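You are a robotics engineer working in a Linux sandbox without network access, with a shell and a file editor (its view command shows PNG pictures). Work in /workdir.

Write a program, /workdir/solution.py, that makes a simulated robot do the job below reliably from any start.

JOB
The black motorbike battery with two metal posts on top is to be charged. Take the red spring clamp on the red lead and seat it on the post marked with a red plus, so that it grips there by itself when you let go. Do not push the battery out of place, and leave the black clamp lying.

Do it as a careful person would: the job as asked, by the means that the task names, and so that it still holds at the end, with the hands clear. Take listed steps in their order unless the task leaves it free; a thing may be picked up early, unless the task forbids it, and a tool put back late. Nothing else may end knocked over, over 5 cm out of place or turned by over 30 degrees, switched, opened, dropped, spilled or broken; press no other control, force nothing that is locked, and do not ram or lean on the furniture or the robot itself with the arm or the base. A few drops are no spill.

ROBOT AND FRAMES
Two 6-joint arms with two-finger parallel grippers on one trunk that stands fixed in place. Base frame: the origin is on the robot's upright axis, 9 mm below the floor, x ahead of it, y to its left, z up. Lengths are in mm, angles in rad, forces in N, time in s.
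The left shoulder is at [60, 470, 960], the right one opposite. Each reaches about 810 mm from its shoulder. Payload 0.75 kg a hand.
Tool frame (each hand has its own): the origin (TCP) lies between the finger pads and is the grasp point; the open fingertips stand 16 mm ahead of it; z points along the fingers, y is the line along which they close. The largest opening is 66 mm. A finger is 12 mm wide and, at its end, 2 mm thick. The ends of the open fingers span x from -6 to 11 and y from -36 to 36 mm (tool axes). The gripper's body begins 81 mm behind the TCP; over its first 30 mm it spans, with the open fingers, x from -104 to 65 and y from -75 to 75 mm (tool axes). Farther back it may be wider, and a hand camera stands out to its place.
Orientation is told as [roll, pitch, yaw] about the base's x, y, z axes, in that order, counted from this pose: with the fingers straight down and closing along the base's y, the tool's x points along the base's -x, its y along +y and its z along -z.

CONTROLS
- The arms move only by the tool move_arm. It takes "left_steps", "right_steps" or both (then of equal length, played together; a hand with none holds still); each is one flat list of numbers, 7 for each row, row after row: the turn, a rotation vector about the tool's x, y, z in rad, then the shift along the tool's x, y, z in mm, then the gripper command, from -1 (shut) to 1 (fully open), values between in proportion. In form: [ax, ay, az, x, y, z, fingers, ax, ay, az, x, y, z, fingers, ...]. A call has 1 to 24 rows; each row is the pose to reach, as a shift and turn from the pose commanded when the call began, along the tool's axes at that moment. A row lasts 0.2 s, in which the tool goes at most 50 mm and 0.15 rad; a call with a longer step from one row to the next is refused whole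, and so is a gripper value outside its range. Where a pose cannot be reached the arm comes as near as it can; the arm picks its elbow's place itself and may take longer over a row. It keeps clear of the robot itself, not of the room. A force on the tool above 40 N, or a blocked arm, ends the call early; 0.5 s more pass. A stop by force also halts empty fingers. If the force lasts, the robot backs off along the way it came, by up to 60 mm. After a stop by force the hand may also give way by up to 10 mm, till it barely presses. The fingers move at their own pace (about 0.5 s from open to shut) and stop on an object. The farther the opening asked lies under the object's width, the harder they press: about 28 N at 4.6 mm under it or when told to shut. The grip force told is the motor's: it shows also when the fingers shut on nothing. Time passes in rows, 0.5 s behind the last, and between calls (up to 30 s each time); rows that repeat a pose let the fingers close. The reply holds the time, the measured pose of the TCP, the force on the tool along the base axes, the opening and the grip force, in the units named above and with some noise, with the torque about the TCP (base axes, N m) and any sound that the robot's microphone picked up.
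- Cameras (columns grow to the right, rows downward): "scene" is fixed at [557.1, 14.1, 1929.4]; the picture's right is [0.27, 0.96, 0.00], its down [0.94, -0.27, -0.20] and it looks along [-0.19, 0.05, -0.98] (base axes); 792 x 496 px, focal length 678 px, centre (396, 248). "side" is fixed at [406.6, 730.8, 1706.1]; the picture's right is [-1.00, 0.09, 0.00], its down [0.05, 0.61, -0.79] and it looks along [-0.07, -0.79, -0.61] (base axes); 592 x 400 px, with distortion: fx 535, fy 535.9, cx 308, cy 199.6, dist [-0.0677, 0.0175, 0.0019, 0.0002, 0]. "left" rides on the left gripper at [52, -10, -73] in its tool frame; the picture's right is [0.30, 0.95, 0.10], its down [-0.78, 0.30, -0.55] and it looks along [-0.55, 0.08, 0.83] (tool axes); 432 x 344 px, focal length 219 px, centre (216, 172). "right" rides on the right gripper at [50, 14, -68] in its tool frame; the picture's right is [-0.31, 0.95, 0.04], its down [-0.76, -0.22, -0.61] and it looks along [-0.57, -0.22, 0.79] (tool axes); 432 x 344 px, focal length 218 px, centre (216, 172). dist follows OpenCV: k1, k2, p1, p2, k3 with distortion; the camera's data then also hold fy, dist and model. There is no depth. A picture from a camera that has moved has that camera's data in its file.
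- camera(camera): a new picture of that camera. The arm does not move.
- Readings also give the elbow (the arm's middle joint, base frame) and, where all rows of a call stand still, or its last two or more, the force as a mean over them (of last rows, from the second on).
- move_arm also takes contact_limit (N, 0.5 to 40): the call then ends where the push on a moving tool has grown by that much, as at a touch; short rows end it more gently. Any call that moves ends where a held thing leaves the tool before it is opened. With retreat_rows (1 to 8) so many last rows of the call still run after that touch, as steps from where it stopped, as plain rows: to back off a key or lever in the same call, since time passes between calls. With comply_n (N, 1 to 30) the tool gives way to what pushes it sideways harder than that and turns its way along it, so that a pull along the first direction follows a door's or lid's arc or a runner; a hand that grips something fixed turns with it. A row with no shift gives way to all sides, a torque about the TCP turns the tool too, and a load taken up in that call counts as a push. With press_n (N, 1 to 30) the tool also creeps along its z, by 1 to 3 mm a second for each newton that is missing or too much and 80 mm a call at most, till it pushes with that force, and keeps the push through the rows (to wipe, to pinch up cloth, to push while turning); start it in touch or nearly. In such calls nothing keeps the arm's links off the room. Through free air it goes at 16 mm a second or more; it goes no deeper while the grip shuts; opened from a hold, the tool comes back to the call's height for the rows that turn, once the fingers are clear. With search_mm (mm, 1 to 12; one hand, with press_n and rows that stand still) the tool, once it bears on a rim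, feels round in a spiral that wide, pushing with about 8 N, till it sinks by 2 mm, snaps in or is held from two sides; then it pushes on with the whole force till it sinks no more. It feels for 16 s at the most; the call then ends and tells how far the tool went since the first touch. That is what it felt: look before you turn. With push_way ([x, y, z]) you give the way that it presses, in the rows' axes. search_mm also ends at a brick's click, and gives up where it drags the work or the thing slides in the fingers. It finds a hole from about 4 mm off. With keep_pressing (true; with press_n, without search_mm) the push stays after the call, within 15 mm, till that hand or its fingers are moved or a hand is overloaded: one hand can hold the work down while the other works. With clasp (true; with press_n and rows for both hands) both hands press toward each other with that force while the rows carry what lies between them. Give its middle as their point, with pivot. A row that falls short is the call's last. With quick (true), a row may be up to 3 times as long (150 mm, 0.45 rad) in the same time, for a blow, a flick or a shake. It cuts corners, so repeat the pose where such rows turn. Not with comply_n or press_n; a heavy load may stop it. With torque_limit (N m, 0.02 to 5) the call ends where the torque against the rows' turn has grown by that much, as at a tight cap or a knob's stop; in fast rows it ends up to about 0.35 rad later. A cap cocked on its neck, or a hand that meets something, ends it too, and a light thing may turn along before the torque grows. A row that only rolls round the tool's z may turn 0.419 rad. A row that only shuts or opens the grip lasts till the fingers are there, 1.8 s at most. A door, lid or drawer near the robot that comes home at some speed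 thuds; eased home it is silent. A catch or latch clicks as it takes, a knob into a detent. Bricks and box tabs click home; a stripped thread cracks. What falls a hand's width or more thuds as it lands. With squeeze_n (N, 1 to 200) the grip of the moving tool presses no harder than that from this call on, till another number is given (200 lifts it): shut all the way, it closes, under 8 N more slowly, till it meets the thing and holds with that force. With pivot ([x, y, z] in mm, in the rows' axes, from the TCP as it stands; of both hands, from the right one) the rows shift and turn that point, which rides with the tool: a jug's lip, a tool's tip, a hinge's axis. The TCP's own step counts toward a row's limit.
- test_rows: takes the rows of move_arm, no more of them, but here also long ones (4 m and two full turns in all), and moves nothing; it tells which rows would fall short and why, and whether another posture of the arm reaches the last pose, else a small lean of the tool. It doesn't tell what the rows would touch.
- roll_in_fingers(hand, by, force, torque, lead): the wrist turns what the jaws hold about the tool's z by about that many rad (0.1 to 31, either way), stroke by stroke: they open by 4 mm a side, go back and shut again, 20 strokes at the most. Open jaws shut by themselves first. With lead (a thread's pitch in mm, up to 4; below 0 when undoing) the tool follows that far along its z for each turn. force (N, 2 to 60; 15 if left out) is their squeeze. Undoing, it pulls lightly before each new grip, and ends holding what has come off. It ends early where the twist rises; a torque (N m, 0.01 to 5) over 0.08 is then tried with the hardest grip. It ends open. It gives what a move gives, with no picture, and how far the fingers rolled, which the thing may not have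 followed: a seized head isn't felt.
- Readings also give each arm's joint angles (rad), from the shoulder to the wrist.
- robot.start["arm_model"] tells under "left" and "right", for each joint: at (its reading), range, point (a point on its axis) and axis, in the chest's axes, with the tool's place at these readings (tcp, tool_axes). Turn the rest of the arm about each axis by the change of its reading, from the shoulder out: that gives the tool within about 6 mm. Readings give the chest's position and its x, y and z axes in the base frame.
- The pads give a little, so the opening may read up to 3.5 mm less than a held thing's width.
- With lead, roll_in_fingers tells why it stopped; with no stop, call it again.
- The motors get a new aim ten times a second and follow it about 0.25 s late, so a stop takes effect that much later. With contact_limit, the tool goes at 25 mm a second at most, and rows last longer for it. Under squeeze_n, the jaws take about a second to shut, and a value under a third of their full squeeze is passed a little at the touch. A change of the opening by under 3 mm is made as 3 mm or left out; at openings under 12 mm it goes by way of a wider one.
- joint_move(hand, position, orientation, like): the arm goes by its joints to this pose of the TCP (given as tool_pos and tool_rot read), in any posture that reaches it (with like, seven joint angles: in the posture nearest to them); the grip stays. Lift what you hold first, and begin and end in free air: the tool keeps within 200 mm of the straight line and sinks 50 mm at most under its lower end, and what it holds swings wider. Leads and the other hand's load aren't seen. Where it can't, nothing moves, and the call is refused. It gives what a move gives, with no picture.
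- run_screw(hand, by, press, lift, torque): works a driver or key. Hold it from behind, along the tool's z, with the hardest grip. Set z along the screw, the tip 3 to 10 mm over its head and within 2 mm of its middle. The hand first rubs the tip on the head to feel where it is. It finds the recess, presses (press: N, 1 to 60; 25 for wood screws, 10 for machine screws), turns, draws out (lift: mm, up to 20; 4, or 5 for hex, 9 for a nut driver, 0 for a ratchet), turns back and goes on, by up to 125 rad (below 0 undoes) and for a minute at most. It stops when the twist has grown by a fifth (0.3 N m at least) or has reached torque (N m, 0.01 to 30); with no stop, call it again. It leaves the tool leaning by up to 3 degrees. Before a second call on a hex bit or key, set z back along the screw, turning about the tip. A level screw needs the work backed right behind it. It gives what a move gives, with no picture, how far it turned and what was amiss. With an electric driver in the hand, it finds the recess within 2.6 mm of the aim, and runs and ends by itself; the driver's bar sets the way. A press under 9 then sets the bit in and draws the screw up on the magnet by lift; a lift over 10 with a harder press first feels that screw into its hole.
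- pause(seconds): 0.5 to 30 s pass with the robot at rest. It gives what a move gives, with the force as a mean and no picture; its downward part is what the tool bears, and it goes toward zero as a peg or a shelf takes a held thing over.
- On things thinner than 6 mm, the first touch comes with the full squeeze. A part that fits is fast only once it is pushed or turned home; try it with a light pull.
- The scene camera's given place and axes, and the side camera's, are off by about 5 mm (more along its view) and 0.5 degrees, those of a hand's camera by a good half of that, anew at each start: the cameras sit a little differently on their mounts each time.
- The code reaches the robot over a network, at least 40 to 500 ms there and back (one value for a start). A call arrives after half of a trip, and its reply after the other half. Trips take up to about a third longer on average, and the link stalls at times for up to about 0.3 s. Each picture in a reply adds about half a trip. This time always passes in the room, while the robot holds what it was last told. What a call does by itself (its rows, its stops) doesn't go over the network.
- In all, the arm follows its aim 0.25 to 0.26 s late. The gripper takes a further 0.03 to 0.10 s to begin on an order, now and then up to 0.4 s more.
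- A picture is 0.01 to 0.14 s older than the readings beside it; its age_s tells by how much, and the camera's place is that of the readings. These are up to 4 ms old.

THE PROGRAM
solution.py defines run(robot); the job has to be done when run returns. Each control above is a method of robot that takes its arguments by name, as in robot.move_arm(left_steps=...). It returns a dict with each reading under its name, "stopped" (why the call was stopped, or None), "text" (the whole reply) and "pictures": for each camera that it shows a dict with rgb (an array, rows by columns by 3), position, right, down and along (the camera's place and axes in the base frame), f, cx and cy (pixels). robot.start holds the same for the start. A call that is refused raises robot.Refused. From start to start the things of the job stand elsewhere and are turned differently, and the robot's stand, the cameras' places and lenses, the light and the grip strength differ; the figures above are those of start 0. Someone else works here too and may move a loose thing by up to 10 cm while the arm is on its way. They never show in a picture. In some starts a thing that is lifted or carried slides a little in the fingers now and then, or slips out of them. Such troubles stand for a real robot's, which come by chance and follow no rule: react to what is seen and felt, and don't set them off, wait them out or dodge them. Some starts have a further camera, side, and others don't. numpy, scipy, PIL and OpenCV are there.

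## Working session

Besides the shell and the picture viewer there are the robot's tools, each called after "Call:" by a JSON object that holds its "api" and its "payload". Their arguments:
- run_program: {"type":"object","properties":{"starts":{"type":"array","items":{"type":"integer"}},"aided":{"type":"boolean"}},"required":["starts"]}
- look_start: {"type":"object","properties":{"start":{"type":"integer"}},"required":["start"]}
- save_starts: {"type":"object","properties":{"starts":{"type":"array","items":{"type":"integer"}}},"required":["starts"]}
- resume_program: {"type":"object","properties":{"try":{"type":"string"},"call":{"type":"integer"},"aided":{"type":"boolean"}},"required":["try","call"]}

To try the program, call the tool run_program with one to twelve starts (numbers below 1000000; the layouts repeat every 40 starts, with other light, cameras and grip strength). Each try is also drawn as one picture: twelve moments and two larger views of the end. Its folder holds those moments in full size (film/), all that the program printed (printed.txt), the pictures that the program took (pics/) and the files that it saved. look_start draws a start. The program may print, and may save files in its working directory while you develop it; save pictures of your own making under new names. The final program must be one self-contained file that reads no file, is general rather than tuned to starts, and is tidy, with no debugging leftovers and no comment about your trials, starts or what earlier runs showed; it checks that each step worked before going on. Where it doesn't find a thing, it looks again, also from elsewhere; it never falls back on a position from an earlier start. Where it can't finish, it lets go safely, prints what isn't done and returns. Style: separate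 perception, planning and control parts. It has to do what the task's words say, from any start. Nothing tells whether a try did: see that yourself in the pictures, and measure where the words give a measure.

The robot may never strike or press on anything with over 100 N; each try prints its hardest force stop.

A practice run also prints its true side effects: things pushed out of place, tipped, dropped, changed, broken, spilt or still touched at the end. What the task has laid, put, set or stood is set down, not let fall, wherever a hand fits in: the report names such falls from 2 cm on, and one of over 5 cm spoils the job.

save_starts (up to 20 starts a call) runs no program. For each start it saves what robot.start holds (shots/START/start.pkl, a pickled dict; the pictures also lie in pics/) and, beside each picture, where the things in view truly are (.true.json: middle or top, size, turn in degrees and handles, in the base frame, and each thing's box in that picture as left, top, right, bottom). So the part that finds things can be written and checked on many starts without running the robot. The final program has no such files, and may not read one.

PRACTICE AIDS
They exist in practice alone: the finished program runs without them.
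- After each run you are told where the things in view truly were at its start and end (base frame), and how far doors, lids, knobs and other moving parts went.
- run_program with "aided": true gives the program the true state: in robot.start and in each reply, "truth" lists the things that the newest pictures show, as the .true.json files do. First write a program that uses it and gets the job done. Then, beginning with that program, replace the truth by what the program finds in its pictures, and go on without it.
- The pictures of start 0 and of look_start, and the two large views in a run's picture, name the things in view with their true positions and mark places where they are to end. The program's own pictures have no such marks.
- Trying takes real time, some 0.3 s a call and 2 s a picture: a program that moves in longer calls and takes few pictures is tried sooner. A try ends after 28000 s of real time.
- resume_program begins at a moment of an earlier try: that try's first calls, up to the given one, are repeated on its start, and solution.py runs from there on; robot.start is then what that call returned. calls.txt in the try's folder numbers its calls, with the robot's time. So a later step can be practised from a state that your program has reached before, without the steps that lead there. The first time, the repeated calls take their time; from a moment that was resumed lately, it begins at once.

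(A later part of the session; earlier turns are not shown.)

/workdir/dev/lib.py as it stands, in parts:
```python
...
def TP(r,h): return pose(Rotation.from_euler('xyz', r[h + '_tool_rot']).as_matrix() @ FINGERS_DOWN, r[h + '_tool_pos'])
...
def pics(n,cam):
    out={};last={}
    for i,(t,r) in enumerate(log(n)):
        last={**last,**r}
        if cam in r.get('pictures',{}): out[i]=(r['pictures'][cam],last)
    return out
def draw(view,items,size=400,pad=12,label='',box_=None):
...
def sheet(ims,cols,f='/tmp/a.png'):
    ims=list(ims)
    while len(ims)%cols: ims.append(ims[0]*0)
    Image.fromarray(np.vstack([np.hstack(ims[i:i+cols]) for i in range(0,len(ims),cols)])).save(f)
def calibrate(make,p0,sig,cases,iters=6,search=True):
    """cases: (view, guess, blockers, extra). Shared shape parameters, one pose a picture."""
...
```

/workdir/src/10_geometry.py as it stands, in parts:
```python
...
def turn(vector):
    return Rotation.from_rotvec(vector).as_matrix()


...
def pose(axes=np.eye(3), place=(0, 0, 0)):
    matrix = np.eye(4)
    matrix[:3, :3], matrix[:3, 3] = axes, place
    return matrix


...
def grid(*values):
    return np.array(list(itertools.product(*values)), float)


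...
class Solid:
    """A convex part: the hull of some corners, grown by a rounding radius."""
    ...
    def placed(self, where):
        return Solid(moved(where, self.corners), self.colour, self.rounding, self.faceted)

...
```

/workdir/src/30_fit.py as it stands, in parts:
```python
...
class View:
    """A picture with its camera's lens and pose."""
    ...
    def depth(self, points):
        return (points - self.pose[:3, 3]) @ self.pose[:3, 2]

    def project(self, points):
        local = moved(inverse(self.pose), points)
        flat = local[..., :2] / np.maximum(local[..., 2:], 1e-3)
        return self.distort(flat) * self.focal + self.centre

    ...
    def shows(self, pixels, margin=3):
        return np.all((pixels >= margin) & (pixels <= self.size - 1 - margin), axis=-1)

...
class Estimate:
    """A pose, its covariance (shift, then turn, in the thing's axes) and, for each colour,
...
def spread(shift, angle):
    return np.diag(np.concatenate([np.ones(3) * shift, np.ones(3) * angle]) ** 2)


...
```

```bash
cd /workdir && cat dev/lib.py dev/cal_f.py dev/base.py dev/kin.py dev/mont.py
```

```text
import glob,pickle,sys,json,time
for _f in sorted(glob.glob('/workdir/src/[0-9]*.py')): exec(compile(open(_f).read(),_f,'exec'))
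from PIL import Image
np.set_printoptions(precision=2,suppress=True,linewidth=200)
def TP(r,h): return pose(Rotation.from_euler('xyz', r[h + '_tool_rot']).as_matrix() @ FINGERS_DOWN, r[h + '_tool_pos'])
def shot(s): return pickle.load(open(f'/workdir/shots/{s}/start.pkl','rb'))
def log(n): return pickle.load(open(glob.glob(f'/workdir/runs/{n}*/log.pkl' if '_' not in n else f'/workdir/runs/{n}/log.pkl')[0],'rb'))
def pics(n,cam):
    out={};last={}
    for i,(t,r) in enumerate(log(n)):
        last={**last,**r}
        if cam in r.get('pictures',{}): out[i]=(r['pictures'][cam],last)
    return out
def draw(view,items,size=400,pad=12,label='',box_=None):
    ols=[Outline(view,*it) for it in items]
    P=np.vstack([o.pixels for o in ols])
    if len(P)==0: P=np.array([[0,0],view.size])
    c=(P.min(0)+P.max(0))/2;r=(P.max(0)-P.min(0)).max()/2+pad
    if box_ is not None: c,r=np.array(box_[:2]),box_[2]
    k=size/2/r
    M=np.array([[k,0,size/2-k*c[0]],[0,k,size/2-k*c[1]]])
    im=cv2.warpAffine(((view.rgb/255)**.8*255).astype('u1'),M,(size,size),flags=cv2.INTER_CUBIC)
    for o in ols:
        if not len(o.pixels): continue
        off,f=o.measure(view,1.5)
        for p,g in zip(o.pixels,f&(abs(off)<1)):
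            q=(M@[*p,1]*16).astype(int);cv2.circle(im,(int(q[0]),int(q[1])),18,(0,255,0) if g else (255,0,255),-1,cv2.LINE_AA,4)
    cv2.putText(im,label,(2,12),0,.42,(255,255,0),1,cv2.LINE_AA)
    return im
def sheet(ims,cols,f='/tmp/a.png'):
    ims=list(ims)
    while len(ims)%cols: ims.append(ims[0]*0)
    Image.fromarray(np.vstack([np.hstack(ims[i:i+cols]) for i in range(0,len(ims),cols)])).save(f)
def calibrate(make,p0,sig,cases,iters=6,search=True):
    """cases: (view, guess, blockers, extra). Shared shape parameters, one pose a picture."""
    p=np.array(p0,float);sig=np.array(sig,float)
    W=[fit_pose(v,make(p,x),g,b,search=search).pose for v,g,b,x in cases]
    for it in range(iters):
        reach=max(1.5,4-it*.5)
        H=np.diag(1/sig**2);G=-(p-p0)/sig**2;keep=[];res=[]
        for (v,g,b,x),w in zip(cases,W):
            o=Outline(v,make(p,x),w,b);off,f=o.measure(v,reach);wt=f/(1+(off/(.3*reach))**2)
            A=np.einsum('pi,pij->pj',o.normals,o.motion);B=[]
            for k in range(len(p)):
                d=sig[k]*1e-3;q=p.copy();q[k]+=d;o2=Outline(v,make(q,x),w,b)
                D=o2.pixels[None]-o.pixels[:,None];j=norm(D).argmin(1);D=D[np.arange(len(j)),j]
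                wt=wt*(norm(D)<.05);B.append((D*o.normals).sum(1)/d)
            B=np.array(B).T;Pi=np.linalg.inv(g.covariance);c=inverse(g.pose)@w
            Haa=Pi+(A.T*wt)@A;Hab=(A.T*wt)@B;ga=A.T@(wt*off)-Pi@np.r_[c[:3,3],turn_vector(c)]
            H+=(B.T*wt)@B-Hab.T@np.linalg.solve(Haa,Hab);G=G+B.T@(wt*off)-Hab.T@np.linalg.solve(Haa,ga)
            keep.append((Haa,Hab,ga));res.append(np.where(f,abs(off),9))
        dp=np.linalg.solve(H,G);p=p+dp
        W=[nudged(w,np.linalg.solve(Haa,ga-Hab@dp)) for w,(Haa,Hab,ga) in zip(W,keep)]
    res=np.concatenate(res)
    print('params',p.round(3).tolist(),'\n +-',np.sqrt(np.diag(np.linalg.inv(H))).round(3).tolist(),'median res',np.median(res).round(2),'inl',(res<1).mean().round(2))
    return p,W
exec(open('lib.py').read())
def make(p,gap):
    zt,xf,xr,tt,kf,kr,ko,ki=p;L=40
    c=np.vstack([grid((xr,xf),(0,tt),(zt,)),grid((xr-kr*L,xf+kf*L),(ki*L,tt+ko*L),(zt-L,))])+[0,gap/2,0]
    return [Solid(c*[1,s,1],'dark') for s in (1,-1)]
cases=[]
for s in range(20):
    d=shot(s)
    for h in ('left','right'):
        cases.append((View(d['pictures'][h]),Estimate(TP(d,h),spread(3,.006)),(),66))
p0=[16,5,-3,2,.25,.25,.3,0]
p,W=calibrate(make,p0,[3,3,3,2,.2,.2,.2,.001],cases,10)
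p,W=calibrate(make,p,[3,3,3,2,.2,.2,.2,.05],cases,8)
D=np.array([np.r_[(inverse(c[1].pose)@w)[:3,3],turn_vector(inverse(c[1].pose)@w)*57.3] for c,w in zip(cases,W)]);print(D.mean(0),D.std(0),abs(D).max(0))
sheet([draw(c[0],[(make(p,66),w)],380) for c,w in zip(cases[:12],W)],4)
import pickle
import numpy as np
import cv2
from scipy.spatial.transform import Rotation as Rot

DOWN = np.diag([-1.0, 1.0, -1.0])
def unit(v):
    v = np.asarray(v, float); return v / np.linalg.norm(v)
def rot(v): return Rot.from_rotvec(v).as_matrix()
def rotvec(R): return Rot.from_matrix(R).as_rotvec()
def pose(R, p):
    T = np.eye(4); T[:3, :3] = R; T[:3, 3] = p; return T
def tool_pose(r, hand):
    return pose(Rot.from_euler('xyz', r[hand + '_tool_rot']).as_matrix() @ DOWN, r[hand + '_tool_pos'])

class Dev:
    def __init__(s, robot):
        s.robot = robot; s.last = robot.start; s.log = [('start', robot.start)]
        s.grip = {h: (1.0 if robot.start[h + '_grip_force'] < 3 else -1.0) for h in ('left', 'right')}
    def note(s, tag, r, hand=None):
        s.last = {**s.last, **r}; s.log.append((tag, r))
        if hand:
            print(len(s.log) - 1, tag, r['clock'], r[hand + '_tool_pos'], r[hand + '_tool_rot'], 'F', r[hand + '_force'], 'gap', r[hand + '_finger_gap'], r[hand + '_grip_force'], r['stopped'], list(r.get('pictures', {})), r.get('sound'))
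        return r
    def cam(s, c):
        r = s.note('cam ' + c, s.robot.camera(camera=c)); print(len(s.log) - 1, 'cam', c); return r
    def T(s, hand): return tool_pose(s.last, hand)
    def move(s, hand, T, grip=None, step=30.0, turn=0.12, hold=0, **kw):
        if grip is not None: s.grip[hand] = grip
        while True:
            D = np.linalg.inv(s.T(hand)) @ T
            w, t = rotvec(D[:3, :3]), D[:3, 3]
            n = int(max(1, np.ceil(np.linalg.norm(t) / step), np.ceil(np.linalg.norm(w) / turn)))
            m = min(n, 24 - hold)
            rows = [[*(w * k / n), *(t * k / n), s.grip[hand]] for k in list(range(1, m + 1)) + [m] * hold]
            r = s.note('move', s.robot.move_arm(**{hand + '_steps': [float(x) for row in rows for x in row]}, **kw), hand)
            if m == n or r['stopped']: return r
    def shift(s, hand, d, **kw):
        T = s.T(hand); T[:3, 3] += d; return s.move(hand, T, **kw)
    def fingers(s, hand, g, n=4, **kw):
        s.grip[hand] = g
        return s.note('fingers', s.robot.move_arm(**{hand + '_steps': [0, 0, 0, 0, 0, 0, g] * n}, **kw), hand)
    def truth(s, r=None):
        for t in (r or s.last).get('truth', []):
            if t['name'] in ('charging clamp', 'motorbike battery'): print('     ', {k: v for k, v in t.items() if k not in ('box', 'size')})
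    def save(s): pickle.dump(s.log, open('log.pkl', 'wb'))
    def rel(s, hand, dp, dw=(0, 0, 0), n=None, hold=0, **kw):
        R = s.T(hand)[:3, :3]; t = R.T @ np.array(dp, float); w = R.T @ np.array(dw, float)
        n = n or int(max(1, np.ceil(np.linalg.norm(t) / 10), np.ceil(np.linalg.norm(w) / .1)))
        rows = [[*(w * k / n), *(t * k / n), s.grip[hand]] for k in list(range(1, n + 1)) + [n] * hold]
        r = s.note('rel', s.robot.move_arm(**{hand + '_steps': [float(x) for row in rows for x in row]}, **kw), hand)
        ex = {k: v for k, v in r.items() if not any(w in k for w in ('tool_', 'joint', 'chest', 'text', 'clock', 'stopped', 'truth', 'pictures', 'elbow', 'moment', 'force', 'gap'))}
        if ex: print('      ', ex)
        return r
    def clamp(s, cam='scene'):
        r = s.cam(cam); cl = [t for t in r['truth'] if t['name'] == 'charging clamp']
        t = max(cl, key=lambda t: t['centre'][2]) if cl else {}
        print('      ', {k: v for k, v in t.items() if k not in ('box', 'size', 'name')}, [(t['centre'], t['yaw'], t['tilt']) for t in r['truth'] if t['name'] == 'motorbike battery'])
        return t
X, Y, Z = np.eye(3)
class Kinematics:
    AXES = (Z, Y, Y, X, Y, X)
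    def __init__(self, start, hand):
        model = start['arm_model'][hand]
        points = np.array(model['point']) + start['chest position']
        tcp = np.array(model['tcp']) + start['chest position']
        self.shoulder = points[1]
        self.upper = np.linalg.norm(points[3] - points[1])
        self.fore = np.linalg.norm(points[5] - points[3])
        self.palm = np.linalg.norm(tcp - points[5])
    def chain(self, q):
        R, p = np.eye(3), self.shoulder
        axes, points = [], []
        for axis, angle, length in zip(self.AXES, q, (0, self.upper, self.fore, 0, 0, self.palm)):
            axes.append(R @ axis); points.append(p)
            R = R @ rot(axis * angle); p = p + R[:, 0] * length
        return pose(R @ rot(Y * np.pi / 2), p), np.array(axes), np.array(points)
    def forward(self, q): return self.chain(q)[0]
    def jacobian(self, q):
        T, axes, points = self.chain(q)
        return np.hstack([np.cross(axes, T[:3, 3] - points), axes]).T
    def inverse(self, T):
        w = T[:3, 3] - self.palm * T[:3, 2] - self.shoulder
        d = np.linalg.norm(w)
        bend = np.arccos(np.clip((d * d - self.upper ** 2 - self.fore ** 2) / (2 * self.upper * self.fore), -1, 1))
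        waist = np.arctan2(w[1], w[0])
        lift = -np.arcsin(w[2] / d) - np.arctan2(self.fore * np.sin(bend), self.upper + self.fore * np.cos(bend))
        W = (rot(Z * waist) @ rot(Y * (lift + bend))).T @ T[:3, :3] @ rot(-Y * np.pi / 2)
        return np.array([waist, lift, bend, np.arctan2(W[1, 0], -W[2, 0]), np.arccos(np.clip(W[0, 0], -1, 1)), np.arctan2(W[0, 1], W[0, 2])])

class JArm:
    def __init__(s, d, hand):
        s.d, s.h = d, hand
        s.k = Kinematics(d.robot.start if 'arm_model' in d.robot.start else MODEL, hand); s.cmd = d.T(hand)
    def q(s): return s.k.inverse(s.d.T(s.h))
    def play(s, qs, **kw):
        for i in range(0, len(qs), 24):
            rows = []
            for q in qs[i:i + 24]:
                T = s.k.forward(q); D = np.linalg.inv(s.cmd) @ T
                rows += [*rotvec(D[:3, :3]), *D[:3, 3], s.d.grip[s.h]]
            r = s.d.robot.move_arm(**{s.h + '_steps': [float(x) for x in rows]}, **kw)
            s.cmd = T
            if r['stopped']: s.cmd = tool_pose(r, s.h)
            r['cmd'] = s.cmd; r['hand'] = s.h
            s.d.note('play', r, s.h)
            if 'heard' in r: print('   HEARD', r['heard'])
            if r['stopped']: break
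        return r
    def path(s, *goals, step=25, turn=.1, hold=0, **kw):
        qs = []; a = s.k.inverse(s.cmd)
        for b in goals:
            v = np.array([s.k.jacobian(a + (b - a) * t) @ (b - a) for t in np.linspace(0, 1, 5)])
            n = int(max(1, np.ceil(np.linalg.norm(v[:, :3], axis=1).max() / step), np.ceil(np.linalg.norm(v[:, 3:], axis=1).max() / turn)))
            qs += [a + (b - a) * (i + 1) / n for i in range(n)]; a = b
        return s.play(qs + [a] * hold, **kw)
    def settle(s, T, n=2, rise=15):
        goal = s.k.inverse(T)
        up = np.linalg.solve(s.k.jacobian(goal), [0, 0, 1, 0, 0, 0])
        back = up * rise + np.sign(up + 1e-9) * np.array([.012, .045, .025, .015, .015, .015])
        if not hasattr(s, 'bias'): s.bias = np.zeros(6)
        for i in range(n):
            s.path(goal + s.bias + back, goal + s.bias + back, goal + s.bias, step=10)
            s.bias += goal - s.q()
    def push(s, T, F, K=np.array([150, 145, 300, 50, 50, 20.])):
        goal = s.k.inverse(T); J = s.k.jacobian(goal)
        return s.path(goal + s.bias - J[2] / 1000 * F / K, step=4, hold=3)
import sys,glob
from PIL import Image,ImageDraw
# usage: mont.py out cols scale files...
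out,cols,sc=sys.argv[1],int(sys.argv[2]),float(sys.argv[3]);fs=sys.argv[4:]
ims=[]
for f in fs:
    box=None
    if ':' in f: f,b=f.split(':');box=tuple(map(int,b.split(',')))
    im=Image.open(f).convert('RGB')
    if box: im=im.crop(box)
    ims.append((f,im))
w=int(ims[0][1].width*sc);h=int(ims[0][1].height*sc)
M=Image.new('RGB',(w*cols,h*((len(ims)+cols-1)//cols)))
for i,(f,im) in enumerate(ims):
    s=min(w/im.width,h/im.height)
    im=im.resize((int(im.width*s),int(im.height*s)),Image.BICUBIC)
    ImageDraw.Draw(im).text((2,h-12 if im.height>=h else 2),f.replace('runs/','').replace('/pics','')[-34:],fill=(255,255,0))
    M.paste(im,((i%cols)*w,(i//cols)*h))
M.save(out)
```

```bash
cd /workdir && cat dev/e7.py; tail -30 solution.py; cat dev/model.py; cat runs/014_start2/printed.txt | head -90; ls runs/014_start2 runs/014_start2/pics
```

```text
def run(robot):
    d = Dev(robot)
    try:
        h = 'left'; a = JArm(d, h)
        R2 = rot([0, 0, -0.3]) @ rot([0, -np.pi / 2 + 0.23, 0]) @ DOWN
        p = np.array([427, 9.6, 1028])
        a.settle(pose(R2, p + [0, 0, 30])); d.clamp(h)
        for off in (10, 8, 6, 4, 2, 0):
            o = np.array([0, off, 0])
            a.settle(pose(R2, p + o + [0, 0, 6])); d.clamp(h)
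            a.push(pose(R2, p + o), 0)
            for F in (10, 17, 24):
                r = a.push(pose(R2, p + o), F)
                if 'heard' in r: break
            d.clamp(h)
            if 'heard' in r: break
            a.push(pose(R2, p + o), 0)
    finally:
        d.save()
    def settle(s, T, n=2, rise=15):
        goal = s.k.inverse(T)
        up = np.linalg.solve(s.k.jacobian(goal), [0, 0, 1, 0, 0, 0])
        back = up * rise + np.sign(up + 1e-9) * np.array([.012, .045, .025, .015, .015, .015])
        if not hasattr(s, 'bias'): s.bias = np.zeros(6)
        for i in range(n):
            s.path(goal + s.bias + back, goal + s.bias + back, goal + s.bias, step=10)
            s.bias += goal - s.q()
    def push(s, T, F, K=np.array([150, 145, 300, 50, 50, 20.])):
        goal = s.k.inverse(T); J = s.k.jacobian(goal)
        return s.path(goal + s.bias - J[2] / 1000 * F / K, step=4, hold=3)
def run(robot):
    d = Dev(robot)
    try:
        h = 'left'; a = JArm(d, h)
        R2 = rot([0, 0, -0.3]) @ rot([0, -np.pi / 2 + 0.23, 0]) @ DOWN
        p = np.array([427, 9.6, 1028])
        a.settle(pose(R2, p + [0, 0, 30])); d.clamp(h)
        for off in (10, 8, 6, 4, 2, 0):
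            o = np.array([0, off, 0])
            a.settle(pose(R2, p + o + [0, 0, 6])); d.clamp(h)
            a.push(pose(R2, p + o), 0)
            for F in (10, 17, 24):
                r = a.push(pose(R2, p + o), F)
                if 'heard' in r: break
            d.clamp(h)
            if 'heard' in r: break
            a.push(pose(R2, p + o), 0)
    finally:
        d.save()
MODEL = {'arm_model': {'left': {'at': [0.85678, 0.05969, 0.0, 1.14511, 0.00052, 1.94639, 0.85696], 'range': [[-3.05433, 3.05433], [-1.81514, 1.22173], [0.0, 0.0], [0.03491, 3.10669], [-3.05433, 3.05433], [-1.8326, 2.19911], [-3.05433, 3.05433]], 'point': [[60.0, 470.0, -48.0], [60.0, 470.0, 0.0], [60.0, 470.0, 0.0], [110.7, 411.5, 295.9], [233.0, 270.4, 367.5], [294.1, 199.8, 403.2], [293.4, 200.6, 298.5]], 'axis': [[0.0, 0.0, -1.0], [0.7557, 0.6549, 0.0], [0.0, 0.0, 0.0], [0.7557, 0.6549, 0.0], [-0.6115, 0.7057, -0.3578], [0.7558, 0.6548, -0.0004], [0.0066, -0.007, 1.0]], 'slides': [False, False, False, False, False, False, False], 'tcp': [292.9, 201.2, 203.5], 'tool_axes': [[-1.0, -0.0008, 0.0058], [-0.0008, 1.0, 0.007], [-0.0058, 0.007, -1.0]]}, 'right': {'at': [-0.00035, -0.33563, 0.0, 1.58842, 0.00105, 1.89944, 0.00175], 'range': [[-3.05433, 3.05433], [-1.81514, 1.22173], [0.0, 0.0], [0.03491, 3.10669], [-3.05433, 3.05433], [-1.8326, 2.19911], [-3.05433, 3.05433]], 'point': [[60.0, -470.0, -48.1], [60.0, -470.0, 0.0], [60.0, -470.0, 0.0], [17.4, -470.0, 302.9], [207.4, -470.1, 365.4], [302.3, -470.1, 396.7], [301.3, -470.0, 292.0]], 'axis': [[0.0, 0.0, 1.0], [0.0004, 1.0, 0.0], [0.0, 0.0, 0.0], [0.0004, 1.0, 0.0], [0.9498, -0.0004, 0.3128], [0.0, 1.0, 0.0011], [-0.0104, 0.0011, -0.9999]], 'slides': [False, False, False, False, False, False, False], 'tcp': [300.3, -469.9, 197.0], 'tool_axes':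 [[-1.0, 0.0026, 0.0097], [0.0026, 1.0, 0.001], [-0.0096, 0.0011, -1.0]]}}, 'chest position': [0.1, 0.0, 960.1]}
1 play 35.8 [425.7, 12.5, 1083.8] [-0.171, -1.375, -0.143] F [1.4, -0.2, 5.8] gap 66.1 0.1 None [] None
2 play 38.2 [427.2, 9.8, 1058.0] [-0.016, -1.341, -0.283] F [1.6, -1.0, 5.5] gap 66.1 0.0 None [] None
3 cam left
       {'centre': [380.0, 160.0, 894.0], 'yaw': -114.0, 'tilt': 94, 'foot_top_z': [882.0, 906.0]} [([487.0, 5.0, 954.0], -174.0, 0)]
4 play 40.8 [426.5, 20.1, 1034.2] [0.026, -1.342, -0.323] F [0.4, -2.5, 6.0] gap 66.1 0.1 None [] None
5 play 43.6 [427.7, 19.1, 1034.2] [-0.012, -1.341, -0.291] F [2.8, -2.4, 6.7] gap 66.1 0.1 None [] None
6 cam left
       {'centre': [380.0, 160.0, 894.0], 'yaw': -114.0, 'tilt': 94, 'foot_top_z': [882.0, 906.0]} [([487.0, 5.0, 954.0], -174.0, 0)]
7 play 45.3 [427.2, 20.4, 1027.4] [0.002, -1.339, -0.305] F [2.6, -1.9, 5.0] gap 66.1 0.1 None [] None
8 play 48.1 [426.0, 19.9, 1011.7] [-0.007, -1.314, -0.29] F [-2.7, 5.1, 12.7] gap 65.9 0.0 None [] None
9 play 50.5 [425.8, 18.7, 1011.1] [-0.063, -1.311, -0.236] F [-3.2, 4.7, 21.5] gap 65.9 0.1 None [] None
10 play 52.9 [425.2, 17.7, 1010.3] [-0.12, -1.307, -0.183] F [-3.1, 5.3, 28.9] gap 66.1 0.1 None [] None
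11 cam left
       {'centre': [380.0, 160.0, 894.0], 'yaw': -114.0, 'tilt': 94, 'foot_top_z': [882.0, 906.0]} [([487.0, 5.0, 954.0], -174.0, 0)]
12 play 58.2 [426.5, 20.0, 1013.8] [0.07, -1.321, -0.365] F [1.4, -0.9, -0.8] gap 66.1 0.1 None [] None
13 play 61.2 [426.5, 18.2, 1034.3] [0.005, -1.339, -0.304] F [2.1, -2.3, 5.4] gap 66.1 0.0 None [] None
14 play 64.0 [427.5, 17.7, 1032.9] [-0.018, -1.34, -0.281] F [1.4, -2.3, 6.2] gap 66.1 0.1 None [] None
15 cam left
       {'centre': [380.0, 160.0, 894.0], 'yaw': -114.0, 'tilt': 94, 'foot_top_z': [882.0, 906.0]} [([487.0, 5.0, 954.0], -174.0, 0)]
16 play 65.7 [426.7, 17.5, 1028.6] [0.014, -1.34, -0.314] F [1.6, -1.8, 5.2] gap 66.1 0.0 None [] None
17 play 68.5 [425.4, 16.0, 1011.7] [-0.005, -1.316, -0.295] F [-0.8, -2.0, 12.1] gap 65.9 0.1 None [] None
18 play 71.0 [425.1, 15.4, 1011.1] [-0.065, -1.312, -0.237] F [-0.9, -1.5, 22.2] gap 65.9 0.1 None [] None
19 play 73.4 [424.7, 14.5, 1010.5] [-0.112, -1.309, -0.194] F [-2.6, 3.8, 30.2] gap 66.1 0.0 None [] None
20 cam left
       {'centre': [380.0, 160.0, 894.0], 'yaw': -114.0, 'tilt': 94, 'foot_top_z': [882.0, 906.0]} [([487.0, 5.0, 954.0], -174.0, 0)]
21 play 78.7 [426.3, 17.4, 1013.1] [0.103, -1.318, -0.398] F [-1.2, 5.9, -1.2] gap 66.1 0.1 None [] None
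22 play 81.7 [426.1, 15.0, 1033.8] [0.012, -1.342, -0.309] F [2.4, -3.0, 5.7] gap 66.1 0.1 None [] None
23 play 84.5 [428.1, 15.6, 1034.3] [0.005, -1.339, -0.309] F [2.3, -2.1, 5.4] gap 66.1 0.0 None [] None
24 cam left
       {'centre': [380.0, 160.0, 894.0], 'yaw': -114.0, 'tilt': 94, 'foot_top_z': [882.0, 906.0]} [([487.0, 5.0, 954.0], -174.0, 0)]
25 play 86.2 [427.2, 15.4, 1028.2] [0.015, -1.339, -0.321] F [2.3, -1.9, 6.8] gap 66.1 0.1 None [] None
26 play 89.0 [425.6, 14.6, 1011.7] [-0.012, -1.314, -0.284] F [-0.1, -0.1, 11.4] gap 65.9 0.1 None [] None
27 play 91.4 [425.3, 13.0, 1010.7] [-0.089, -1.314, -0.215] F [0.0, -2.6, 20.4] gap 66.1 0.1 None [] None
28 play 93.8 [424.9, 12.2, 1010.2] [-0.122, -1.311, -0.183] F [0.0, -3.2, 30.4] gap 66.1 0.0 None [] None
29 cam left
       {'centre': [380.0, 160.0, 894.0], 'yaw': -114.0, 'tilt': 94, 'foot_top_z': [882.0, 906.0]} [([487.0, 5.0, 954.0], -174.0, 0)]
30 play 99.1 [426.4, 15.4, 1012.8] [0.08, -1.32, -0.374] F [2.3, -1.4, -1.8] gap 66.1 0.1 None [] None
31 play 102.1 [426.3, 13.8, 1034.3] [-0.009, -1.342, -0.288] F [2.5, -2.4, 6.1] gap 66.1 0.0 None [] None
32 play 105.0 [427.3, 13.2, 1033.7] [0.01, -1.342, -0.311] F [2.3, -1.6, 6.2] gap 66.1 0.1 None [] None
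33 cam left
       {'centre': [380.0, 160.0, 894.0], 'yaw': -114.0, 'tilt': 94, 'foot_top_z': [882.0, 906.0]} [([487.0, 5.0, 954.0], -174.0, 0)]
34 play 106.7 [426.8, 13.9, 1028.2] [0.009, -1.342, -0.311] F [2.1, -2.0, 5.5] gap 66.1 0.0 None [] None
35 play 109.7 [426.1, 13.0, 1011.7] [-0.005, -1.314, -0.295] F [-1.8, 6.9, 9.6] gap 65.9 0.2 None [] None
36 play 112.1 [425.4, 11.7, 1010.8] [-0.084, -1.311, -0.22] F [0.4, -1.8, 21.4] gap 66.1 0.1 None [] None
37 play 114.5 [425.0, 10.9, 1010.4] [-0.122, -1.307, -0.185] F [-0.2, -1.7, 30.0] gap 66.1 0.0 None [] None
38 cam left
       {'centre': [380.0, 160.0, 894.0], 'yaw': -114.0, 'tilt': 94, 'foot_top_z': [882.0, 906.0]} [([487.0, 5.0, 954.0], -174.0, 0)]
39 play 119.8 [426.6, 14.3, 1012.8] [0.08, -1.318, -0.376] F [-0.4, 1.8, -2.2] gap 66.1 0.0 None [] None
40 play 122.8 [426.8, 11.6, 1033.8] [-0.012, -1.338, -0.288] F [2.8, -2.0, 5.2] gap 66.1 0.0 None [] None
41 play 125.6 [427.3, 12.7, 1033.9] [-0.002, -1.342, -0.298] F [2.1, -2.9, 6.0] gap 66.1 0.0 None [] None
42 cam left
       {'centre': [380.0, 160.0, 894.0], 'yaw': -114.0, 'tilt': 94, 'foot_top_z': [882.0, 906.0]} [([487.0, 5.0, 954.0], -174.0, 0)]
43 play 127.3 [426.5, 11.3, 1026.0] [0.037, -1.341, -0.337] F [0.1, 3.3, 2.3] gap 66.1 0.0 None [] None
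44 play 130.3 [425.3, 9.4, 1011.8] [0.002, -1.316, -0.304] F [-0.2, -1.2, 11.4] gap 65.9 0.1 None [] None
45 play 132.7 [424.8, 8.5, 1010.9] [-0.07, -1.314, -0.234] F [0.5, -4.2, 19.3] gap 65.9 0.0 None [] None
46 play 135.2 [424.5, 7.5, 1010.4] [-0.12, -1.311, -0.187] F [2.2, -3.4, 30.6] gap 66.1 0.1 None [] None
47 cam left
       {'centre': [380.0, 160.0, 894.0], 'yaw': -114.0, 'tilt': 94, 'foot_top_z': [882.0, 906.0]} [([487.0, 5.0, 954.0], -174.0, 0)]
48 play 140.5 [425.8, 10.1, 1013.4] [0.085, -1.321, -0.386] F [3.4, -7.8, -0.4] gap 66.1 0.0 None [] None
49 play 143.5 [426.8, 9.4, 1034.3] [0.01, -1.342, -0.312] F [1.7, 0.8, 4.6] gap 66.1 0.1 None [] None
50 play 146.3 [426.6, 9.3, 1033.2] [-0.009, -1.341, -0.292] F [1.9, 1.2, 4.1] gap 66.1 0.0 None [] None
51 cam left
       {'centre': [380.0, 160.0, 894.0], 'yaw': -114.0, 'tilt': 94, 'foot_top_z': [882.0, 906.0]} [([487.0, 5.0, 954.0], -174.0, 0)]
52 play 148.0 [426.9, 9.1, 1028.4] [-0.001, -1.34, -0.297] F [2.9, -2.4, 5.8] gap 66.1 0.0 None [] None
53 play 151.0 [426.1, 8.2, 1011.6] [-0.007, -1.316, -0.291] F [1.2, -4.5, 13.3] gap 66.1 0.1 None [] None
54 play 153.4 [425.8, 7.7, 1011.3] [-0.061, -1.311, -0.24] F [-0.4, -1.2, 20.6] gap 65.9 0.0 None [] None
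55 play 155.8 [425.2, 6.3, 1010.4] [-0.121, -1.307, -0.183] F [-2.9, 3.8, 28.9] gap 66.1 0.1 None [] None
56 cam left
       {'centre': [380.0, 160.0, 894.0], 'yaw': -114.0, 'tilt': 94, 'foot_top_z': [882.0, 906.0]} [([487.0, 5.0, 954.0], -174.0, 0)]
57 play 161.1 [426.6, 9.2, 1013.1] [0.101, -1.316, -0.396] F [1.4, -0.5, -1.6] gap 66.1 0.1 None [] None
runs/014_start2:
calls.txt
film
film.png
log.pkl
pics
printed.txt
solution.py

runs/014_start2/pics:
034_left.json
034_left.png
038_left.json
038_left.png
044_left.json
044_left.png
050_left.json
050_left.png
056_left.json
056_left.png
062_left.json
062_left.png
068_left.json
068_left.png
074_left.json
074_left.png
080_left.json
080_left.png
085_left.json
085_left.png
092_left.json
092_left.png
097_left.json
097_left.png
103_left.json
103_left.png
```

View /workdir/start0/pics/000_scene.png

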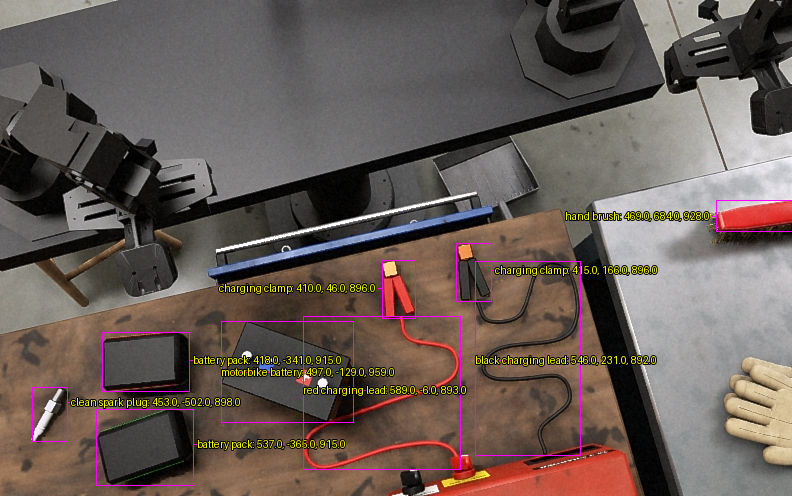

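```bash
cd /workdir && for r in 002 003 004 005 006 007 008 009 011 012 013; do echo $r $(ls runs/${r}_start2/pics | grep png | tr '\n' ' '); done; cat dev/e6.py; cat runs/013_start2/printed.txt | cut -c1-200
```

```text
002 000_left.png 000_right.png 000_scene.png 000_side.png 002_left.png 005_left.png 006_side.png 009_left.png 010_side.png 012_left.png 014_left.png 015_side.png 018_left.png 019_side.png 020_scene.png 022_right.png 023_scene.png
003 025_right.png 027_left.png 029_right.png 030_scene.png
004 032_right.png 035_right.png 037_right.png 039_right.png 042_right.png 044_right.png 046_right.png 049_right.png 051_right.png 053_right.png 054_left.png
005 033_right.png 035_right.png 036_left.png 039_left.png 041_left.png 043_left.png 046_left.png 048_left.png 050_left.png 053_left.png 055_left.png 056_right.png
006 033_right.png 035_left.png 038_left.png 040_left.png 042_left.png 045_left.png 047_left.png 049_left.png 050_right.png 053_left.png 055_right.png 057_right.png
007 039_left.png 042_left.png 043_right.png 045_left.png 046_right.png 049_right.png 051_right.png
008 047_left.png 064_left.png
009 000_left.png 000_right.png 000_scene.png 000_side.png 002_left.png 003_scene.png 004_side.png 006_left.png 009_left.png 010_side.png 012_left.png 013_side.png 016_left.png 018_left.png 021_left.png 023_left.png 024_side.png 025_scene.png 027_right.png 029_left.png 032_left.png 033_side.png 034_scene.png 035_right.png
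011 000_left.png 000_right.png 000_scene.png 000_side.png 002_left.png 006_left.png 008_left.png 011_left.png 013_left.png 017_left.png 018_side.png 019_scene.png 021_right.png 025_left.png 029_left.png 030_side.png 031_scene.png 032_right.png
012 013_left.png 015_left.png 017_left.png 020_left.png 022_left.png 024_left.png 026_left.png 028_left.png 031_left.png
013 017_left.png 021_left.png 023_left.png 025_left.png 028_left.png 031_left.png 032_side.png 033_scene.png 035_right.png 039_left.png 043_left.png 044_side.png 045_scene.png 046_right.png
def run(robot):
    d = Dev(robot)
    try:
        h = 'left'; a = JArm(d, h)
        R = rot([0, 0, -0.04]) @ rot([0, 0.3, 0]) @ DOWN; d.fingers(h, 1)
        tcp = np.array([387.5, 138, 906.])
        a.path(a.k.inverse(pose(R, tcp + [0, 0, 170])), a.k.inverse(pose(R, tcp + [0, 0, 100]))); d.clamp(h)
        a.settle(pose(R, tcp + [0, 0, 20])); d.clamp(h)
        a.path(a.k.inverse(pose(R, tcp)) + a.bias, step=5); d.clamp(h)
        r = d.fingers(h, -1); d.clamp(h)
        a.path(a.k.inverse(pose(R, tcp + [0, 0, 80])), a.k.inverse(pose(R, tcp + [0, 0, 170]))); d.clamp(h)
        R2 = rot([0, 0, -0.3]) @ rot([0, -np.pi / 2 + 0.23, 0]) @ DOWN
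        a.path(a.k.inverse(pose(R2, [428, 0, 1100]))); d.clamp(h); d.cam('side'); d.cam('scene')
        R3 = rot([0, 0, 0.5]) @ rot([0, -0.7, 0]) @ DOWN
        d.move('right', pose(R3, [360, -60, 1060])); d.cam('right')
        a.settle(pose(R2, [428, 0, 1070])); d.clamp(h)
        a.settle(pose(R2, [428, 0, 1045])); d.clamp(h); d.cam('side'); d.cam('scene'); d.cam('right')
    finally:
        d.save()
1 fingers 15.2 [386.1, 137.9, 970.4] [0.027, 0.329, 0.007] F [0.8, -1.1, 0.4] gap 66.1 0.0 None [] None
2 play 17.4 [389.8, 136.9, 995.4] [0.019, 0.321, -0.029] F [23.2, -20.2, 6.1] gap 66.1 0.1 None [] None
3 cam left
       {'centre': [418.0, 143.0, 894.0], 'yaw': -92.0, 'tilt': 94, 'foot_top_z': [882.0, 906.0]} [([487.0, 5.0, 954.0], -174.0, 0)]
4 play 20.1 [389.0, 138.2, 935.4] [-0.012, 0.283, -0.042] F [3.9, -2.9, 5.8] gap 66.1 0.0 None [] None
5 play 22.8 [387.9, 137.7, 926.2] [-0.002, 0.302, -0.04] F [3.8, -2.5, 6.3] gap 66.1 0.1 None [] None
6 cam left
       {'centre': [418.0, 143.0, 894.0], 'yaw': -92.0, 'tilt': 94, 'foot_top_z': [882.0, 906.0]} [([487.0, 5.0, 954.0], -174.0, 0)]
7 play 24.5 [387.2, 137.5, 906.2] [-0.002, 0.302, -0.038] F [4.0, -2.4, 5.9] gap 66.1 0.0 None [] None
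8 cam left
       {'centre': [418.0, 143.0, 894.0], 'yaw': -92.0, 'tilt': 94, 'foot_top_z': [882.0, 906.0]} [([487.0, 5.0, 954.0], -174.0, 0)]
9 fingers 26.4 [387.0, 137.5, 904.9] [0.002, 0.302, -0.041] F [11.6, -8.1, 10.6] gap 21.4 26.1 None [] None
10 cam left
       {'centre': [419.0, 142.0, 894.0], 'yaw': -92.0, 'tilt': 94, 'foot_top_z': [882.0, 906.0]} [([487.0, 5.0, 954.0], -174.0, 0)]
11 play 28.8 [385.9, 139.4, 1079.2] [-0.004, 0.295, -0.042] F [-22.8, 18.8, -14.3] gap 21.4 26.3 None [] None
12 cam left
       {'centre': [417.0, 142.0, 1069.0], 'yaw': -90.0, 'tilt': 93, 'foot_top_z': [1057.0, 1080.0]} [([487.0, 5.0, 954.0], -174.0, 0)]
13 play 34.1 [430.0, -2.4, 1083.9] [0.075, -1.32, -0.365] F [9.2, -21.0, -0.9] gap 21.4 26.0 None [] None
14 cam left
       {'centre': [436.0, -12.0, 1121.0], 'yaw': -110.0, 'tilt': 2, 'foot_top_z': [1077.0, 1165.0]} [([487.0, 5.0, 954.0], -174.0, 0)]
15 cam side
16 cam scene
17 move 38.3 [377.5, -93.4, 1064.7] [-0.033, -0.68, 0.443] F [7.4, 9.9, 4.6] gap 65.3 0.1 stopped in row 15 (right hand): the force on the tool passed its limit at 40 N (the readings are from after th
18 cam right
19 play 40.9 [447.1, 17.9, 1058.2] [0.112, -1.325, -0.353] F [1.7, 0.6, 7.9] gap 21.4 26.0 None [] None
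20 play 44.3 [443.7, 11.9, 1063.4] [-0.039, -1.33, -0.221] F [11.9, -0.8, 6.8] gap 21.4 25.9 None [] None
21 cam left
       {'centre': [450.0, 3.0, 1100.0], 'yaw': -108.0, 'tilt': 1, 'foot_top_z': [1057.0, 1144.0]} [([487.0, 5.0, 954.0], -174.0, 0)]
22 play 47.2 [434.9, 8.5, 1051.6] [-0.058, -1.342, -0.229] F [11.5, 9.2, 8.4] gap 21.4 26.3 None [] None
23 play 50.2 [419.1, -8.2, 1048.3] [-0.019, -1.346, -0.302] F [8.6, 7.5, 10.4] gap 21.2 25.2 None [] None
24 cam left
       {'centre': [424.0, -18.0, 1086.0], 'yaw': -112.0, 'tilt': 2, 'foot_top_z': [1042.0, 1129.0]} [([487.0, 5.0, 954.0], -174.0, 0)]
25 cam side
26 cam scene
27 cam right
```

```bash
cd /workdir && P=runs/013_start2/pics; python dev/mont.py /tmp/a.png 3 1.3 $P/017_left.png $P/021_left.png $P/023_left.png $P/025_left.png $P/028_left.png $P/031_left.png $P/039_left.png $P/043_left.png runs/014_start2/pics/034_left.png
```

```text
(no output)
```

View /tmp/a.png

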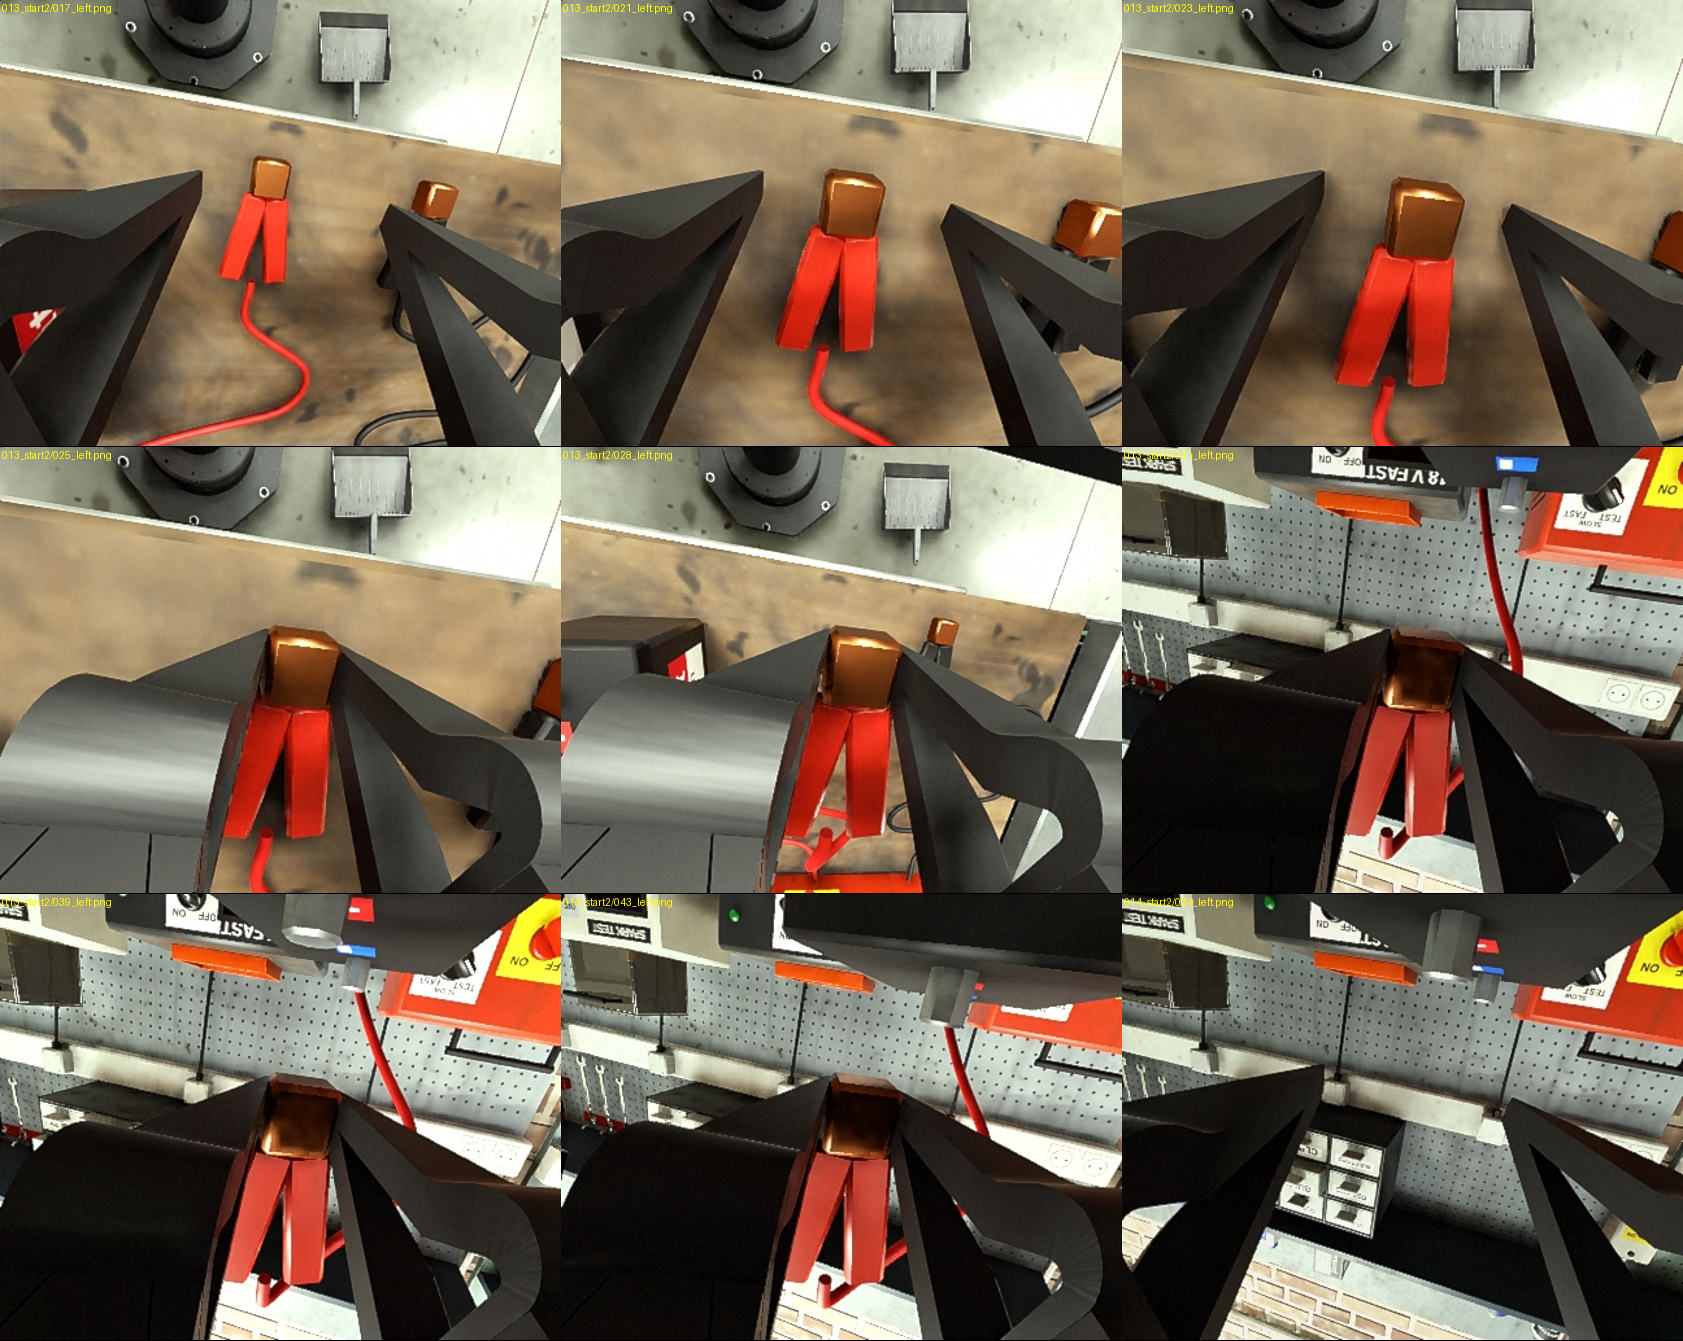

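```bash
cd /workdir/dev && cat > cal_c.py <<'EOF'
exec(open('lib.py').read())
def make(p,x=None):
    jw,jt,jl,hw,ht,hl,hy,hz,ha,rj,rh=p
    S=[Solid(box((jt-2*rj,jw-2*rj,jl-2*rj),(0,0,jl/2)),'copper',rj)]
    for s in (1,-1): S.append(Solid(box((ht-2*rh,hw-2*rh,hl-2*rh),(0,s*hy,hz),turn(-s*ha*X)),'red',rh))
    return S
def fing(gap):
    L=70
    c=np.vstack([grid((-1.8,8.4),(0,.4),(16.2,)),grid((-1.8-.302*L,8.4+.229*L),(.07*L,.4+.36*L),(16.2-L,))])+[0,gap/2,0]
    return [Solid(c*[1,s,1],'dark',1.0) for s in (1,-1)]
def lying(t):
    yaw=np.radians(t['yaw']+90)
    R=turn(Z*yaw)@turn(Y*np.radians(t['tilt']))@turn(Z*np.pi)
    return pose(R,t['centre'])@pose(place=(0,0,-43))
cases=[]
for n in ('002','009','011','012','013'):
    for i,(pic,r) in pics(n,'left').items():
        cl=[t for t in r['truth'] if t['name']=='charging clamp']
        if not cl: continue
        t=min(cl,key=lambda t:t['centre'][1])
        if abs(t['tilt']-94)>3 or t['centre'][1]>200 or r['left_finger_gap']<60 or t['centre'][2]>900: continue
        v=View(pic);g=lying(t)
        if not v.shows(v.project(g[:3,3]),20) or v.depth(g[:3,3])<0: continue
        print(n,i,t['centre'],v.depth(g[:3,3]))
        cases.append((v,Estimate(g,spread(6,.05)),[f.placed(TP(r,'left')) for f in fing(r['left_finger_gap'])],None))
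p0=[22,18,24,12,10,60,12,55,.2,2,1]
p,W=calibrate(make,p0,[.1,2,2,2,2,3,2,3,.05,1,.7],cases,10)
p,W=calibrate(make,p,[.1,2,2,2,2,3,2,3,.05,1,.7],cases,8)
sheet([draw(c[0],[(make(p),w,c[2])],380) for c,w in zip(cases[:16],W)],4)
EOF
python cal_c.py
```

```text
002 0 [419.0, 142.0, 894.0] 349.44400934522076
002 2 [419.0, 142.0, 894.0] 170.3087131279908
002 5 [419.0, 142.0, 894.0] 102.73951597086896
002 8 [419.0, 142.0, 894.0] 74.58207366046568
009 0 [419.0, 142.0, 894.0] 349.44400934522076
009 2 [419.0, 142.0, 894.0] 281.51697696149137
009 6 [419.0, 142.0, 894.0] 194.92316856401996
009 9 [419.0, 142.0, 894.0] 115.88988585832296
009 12 [419.0, 142.0, 894.0] 98.4444510505136
009 15 [419.0, 142.0, 894.0] 97.1587187258881
011 0 [419.0, 142.0, 894.0] 349.44400934522076
011 2 [419.0, 142.0, 894.0] 179.7330076954362
011 5 [419.0, 142.0, 894.0] 114.92975595461192
011 7 [419.0, 142.0, 894.0] 96.2881814937317
013 3 [418.0, 143.0, 894.0] 181.03794725482945
013 6 [418.0, 143.0, 894.0] 114.90944437608854
013 8 [418.0, 143.0, 894.0] 96.12021941631473
params [22.047, 18.083, 24.383, 15.8, 7.026, 61.009, 11.001, 54.536, 0.16, 2.777, 1.603] 
 +- [0.091, 0.564, 0.15, 0.154, 0.851, 0.646, 0.085, 0.396, 0.001, 0.315, 0.551] median res 0.19 inl 0.94
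params [22.109, 18.065, 24.506, 15.961, 6.544, 61.423, 11.002, 54.614, 0.16, 3.051, 1.907] 
 +- [0.091, 0.578, 0.153, 0.151, 0.904, 0.66, 0.087, 0.404, 0.001, 0.329, 0.557] median res 0.18 inl 0.93
```

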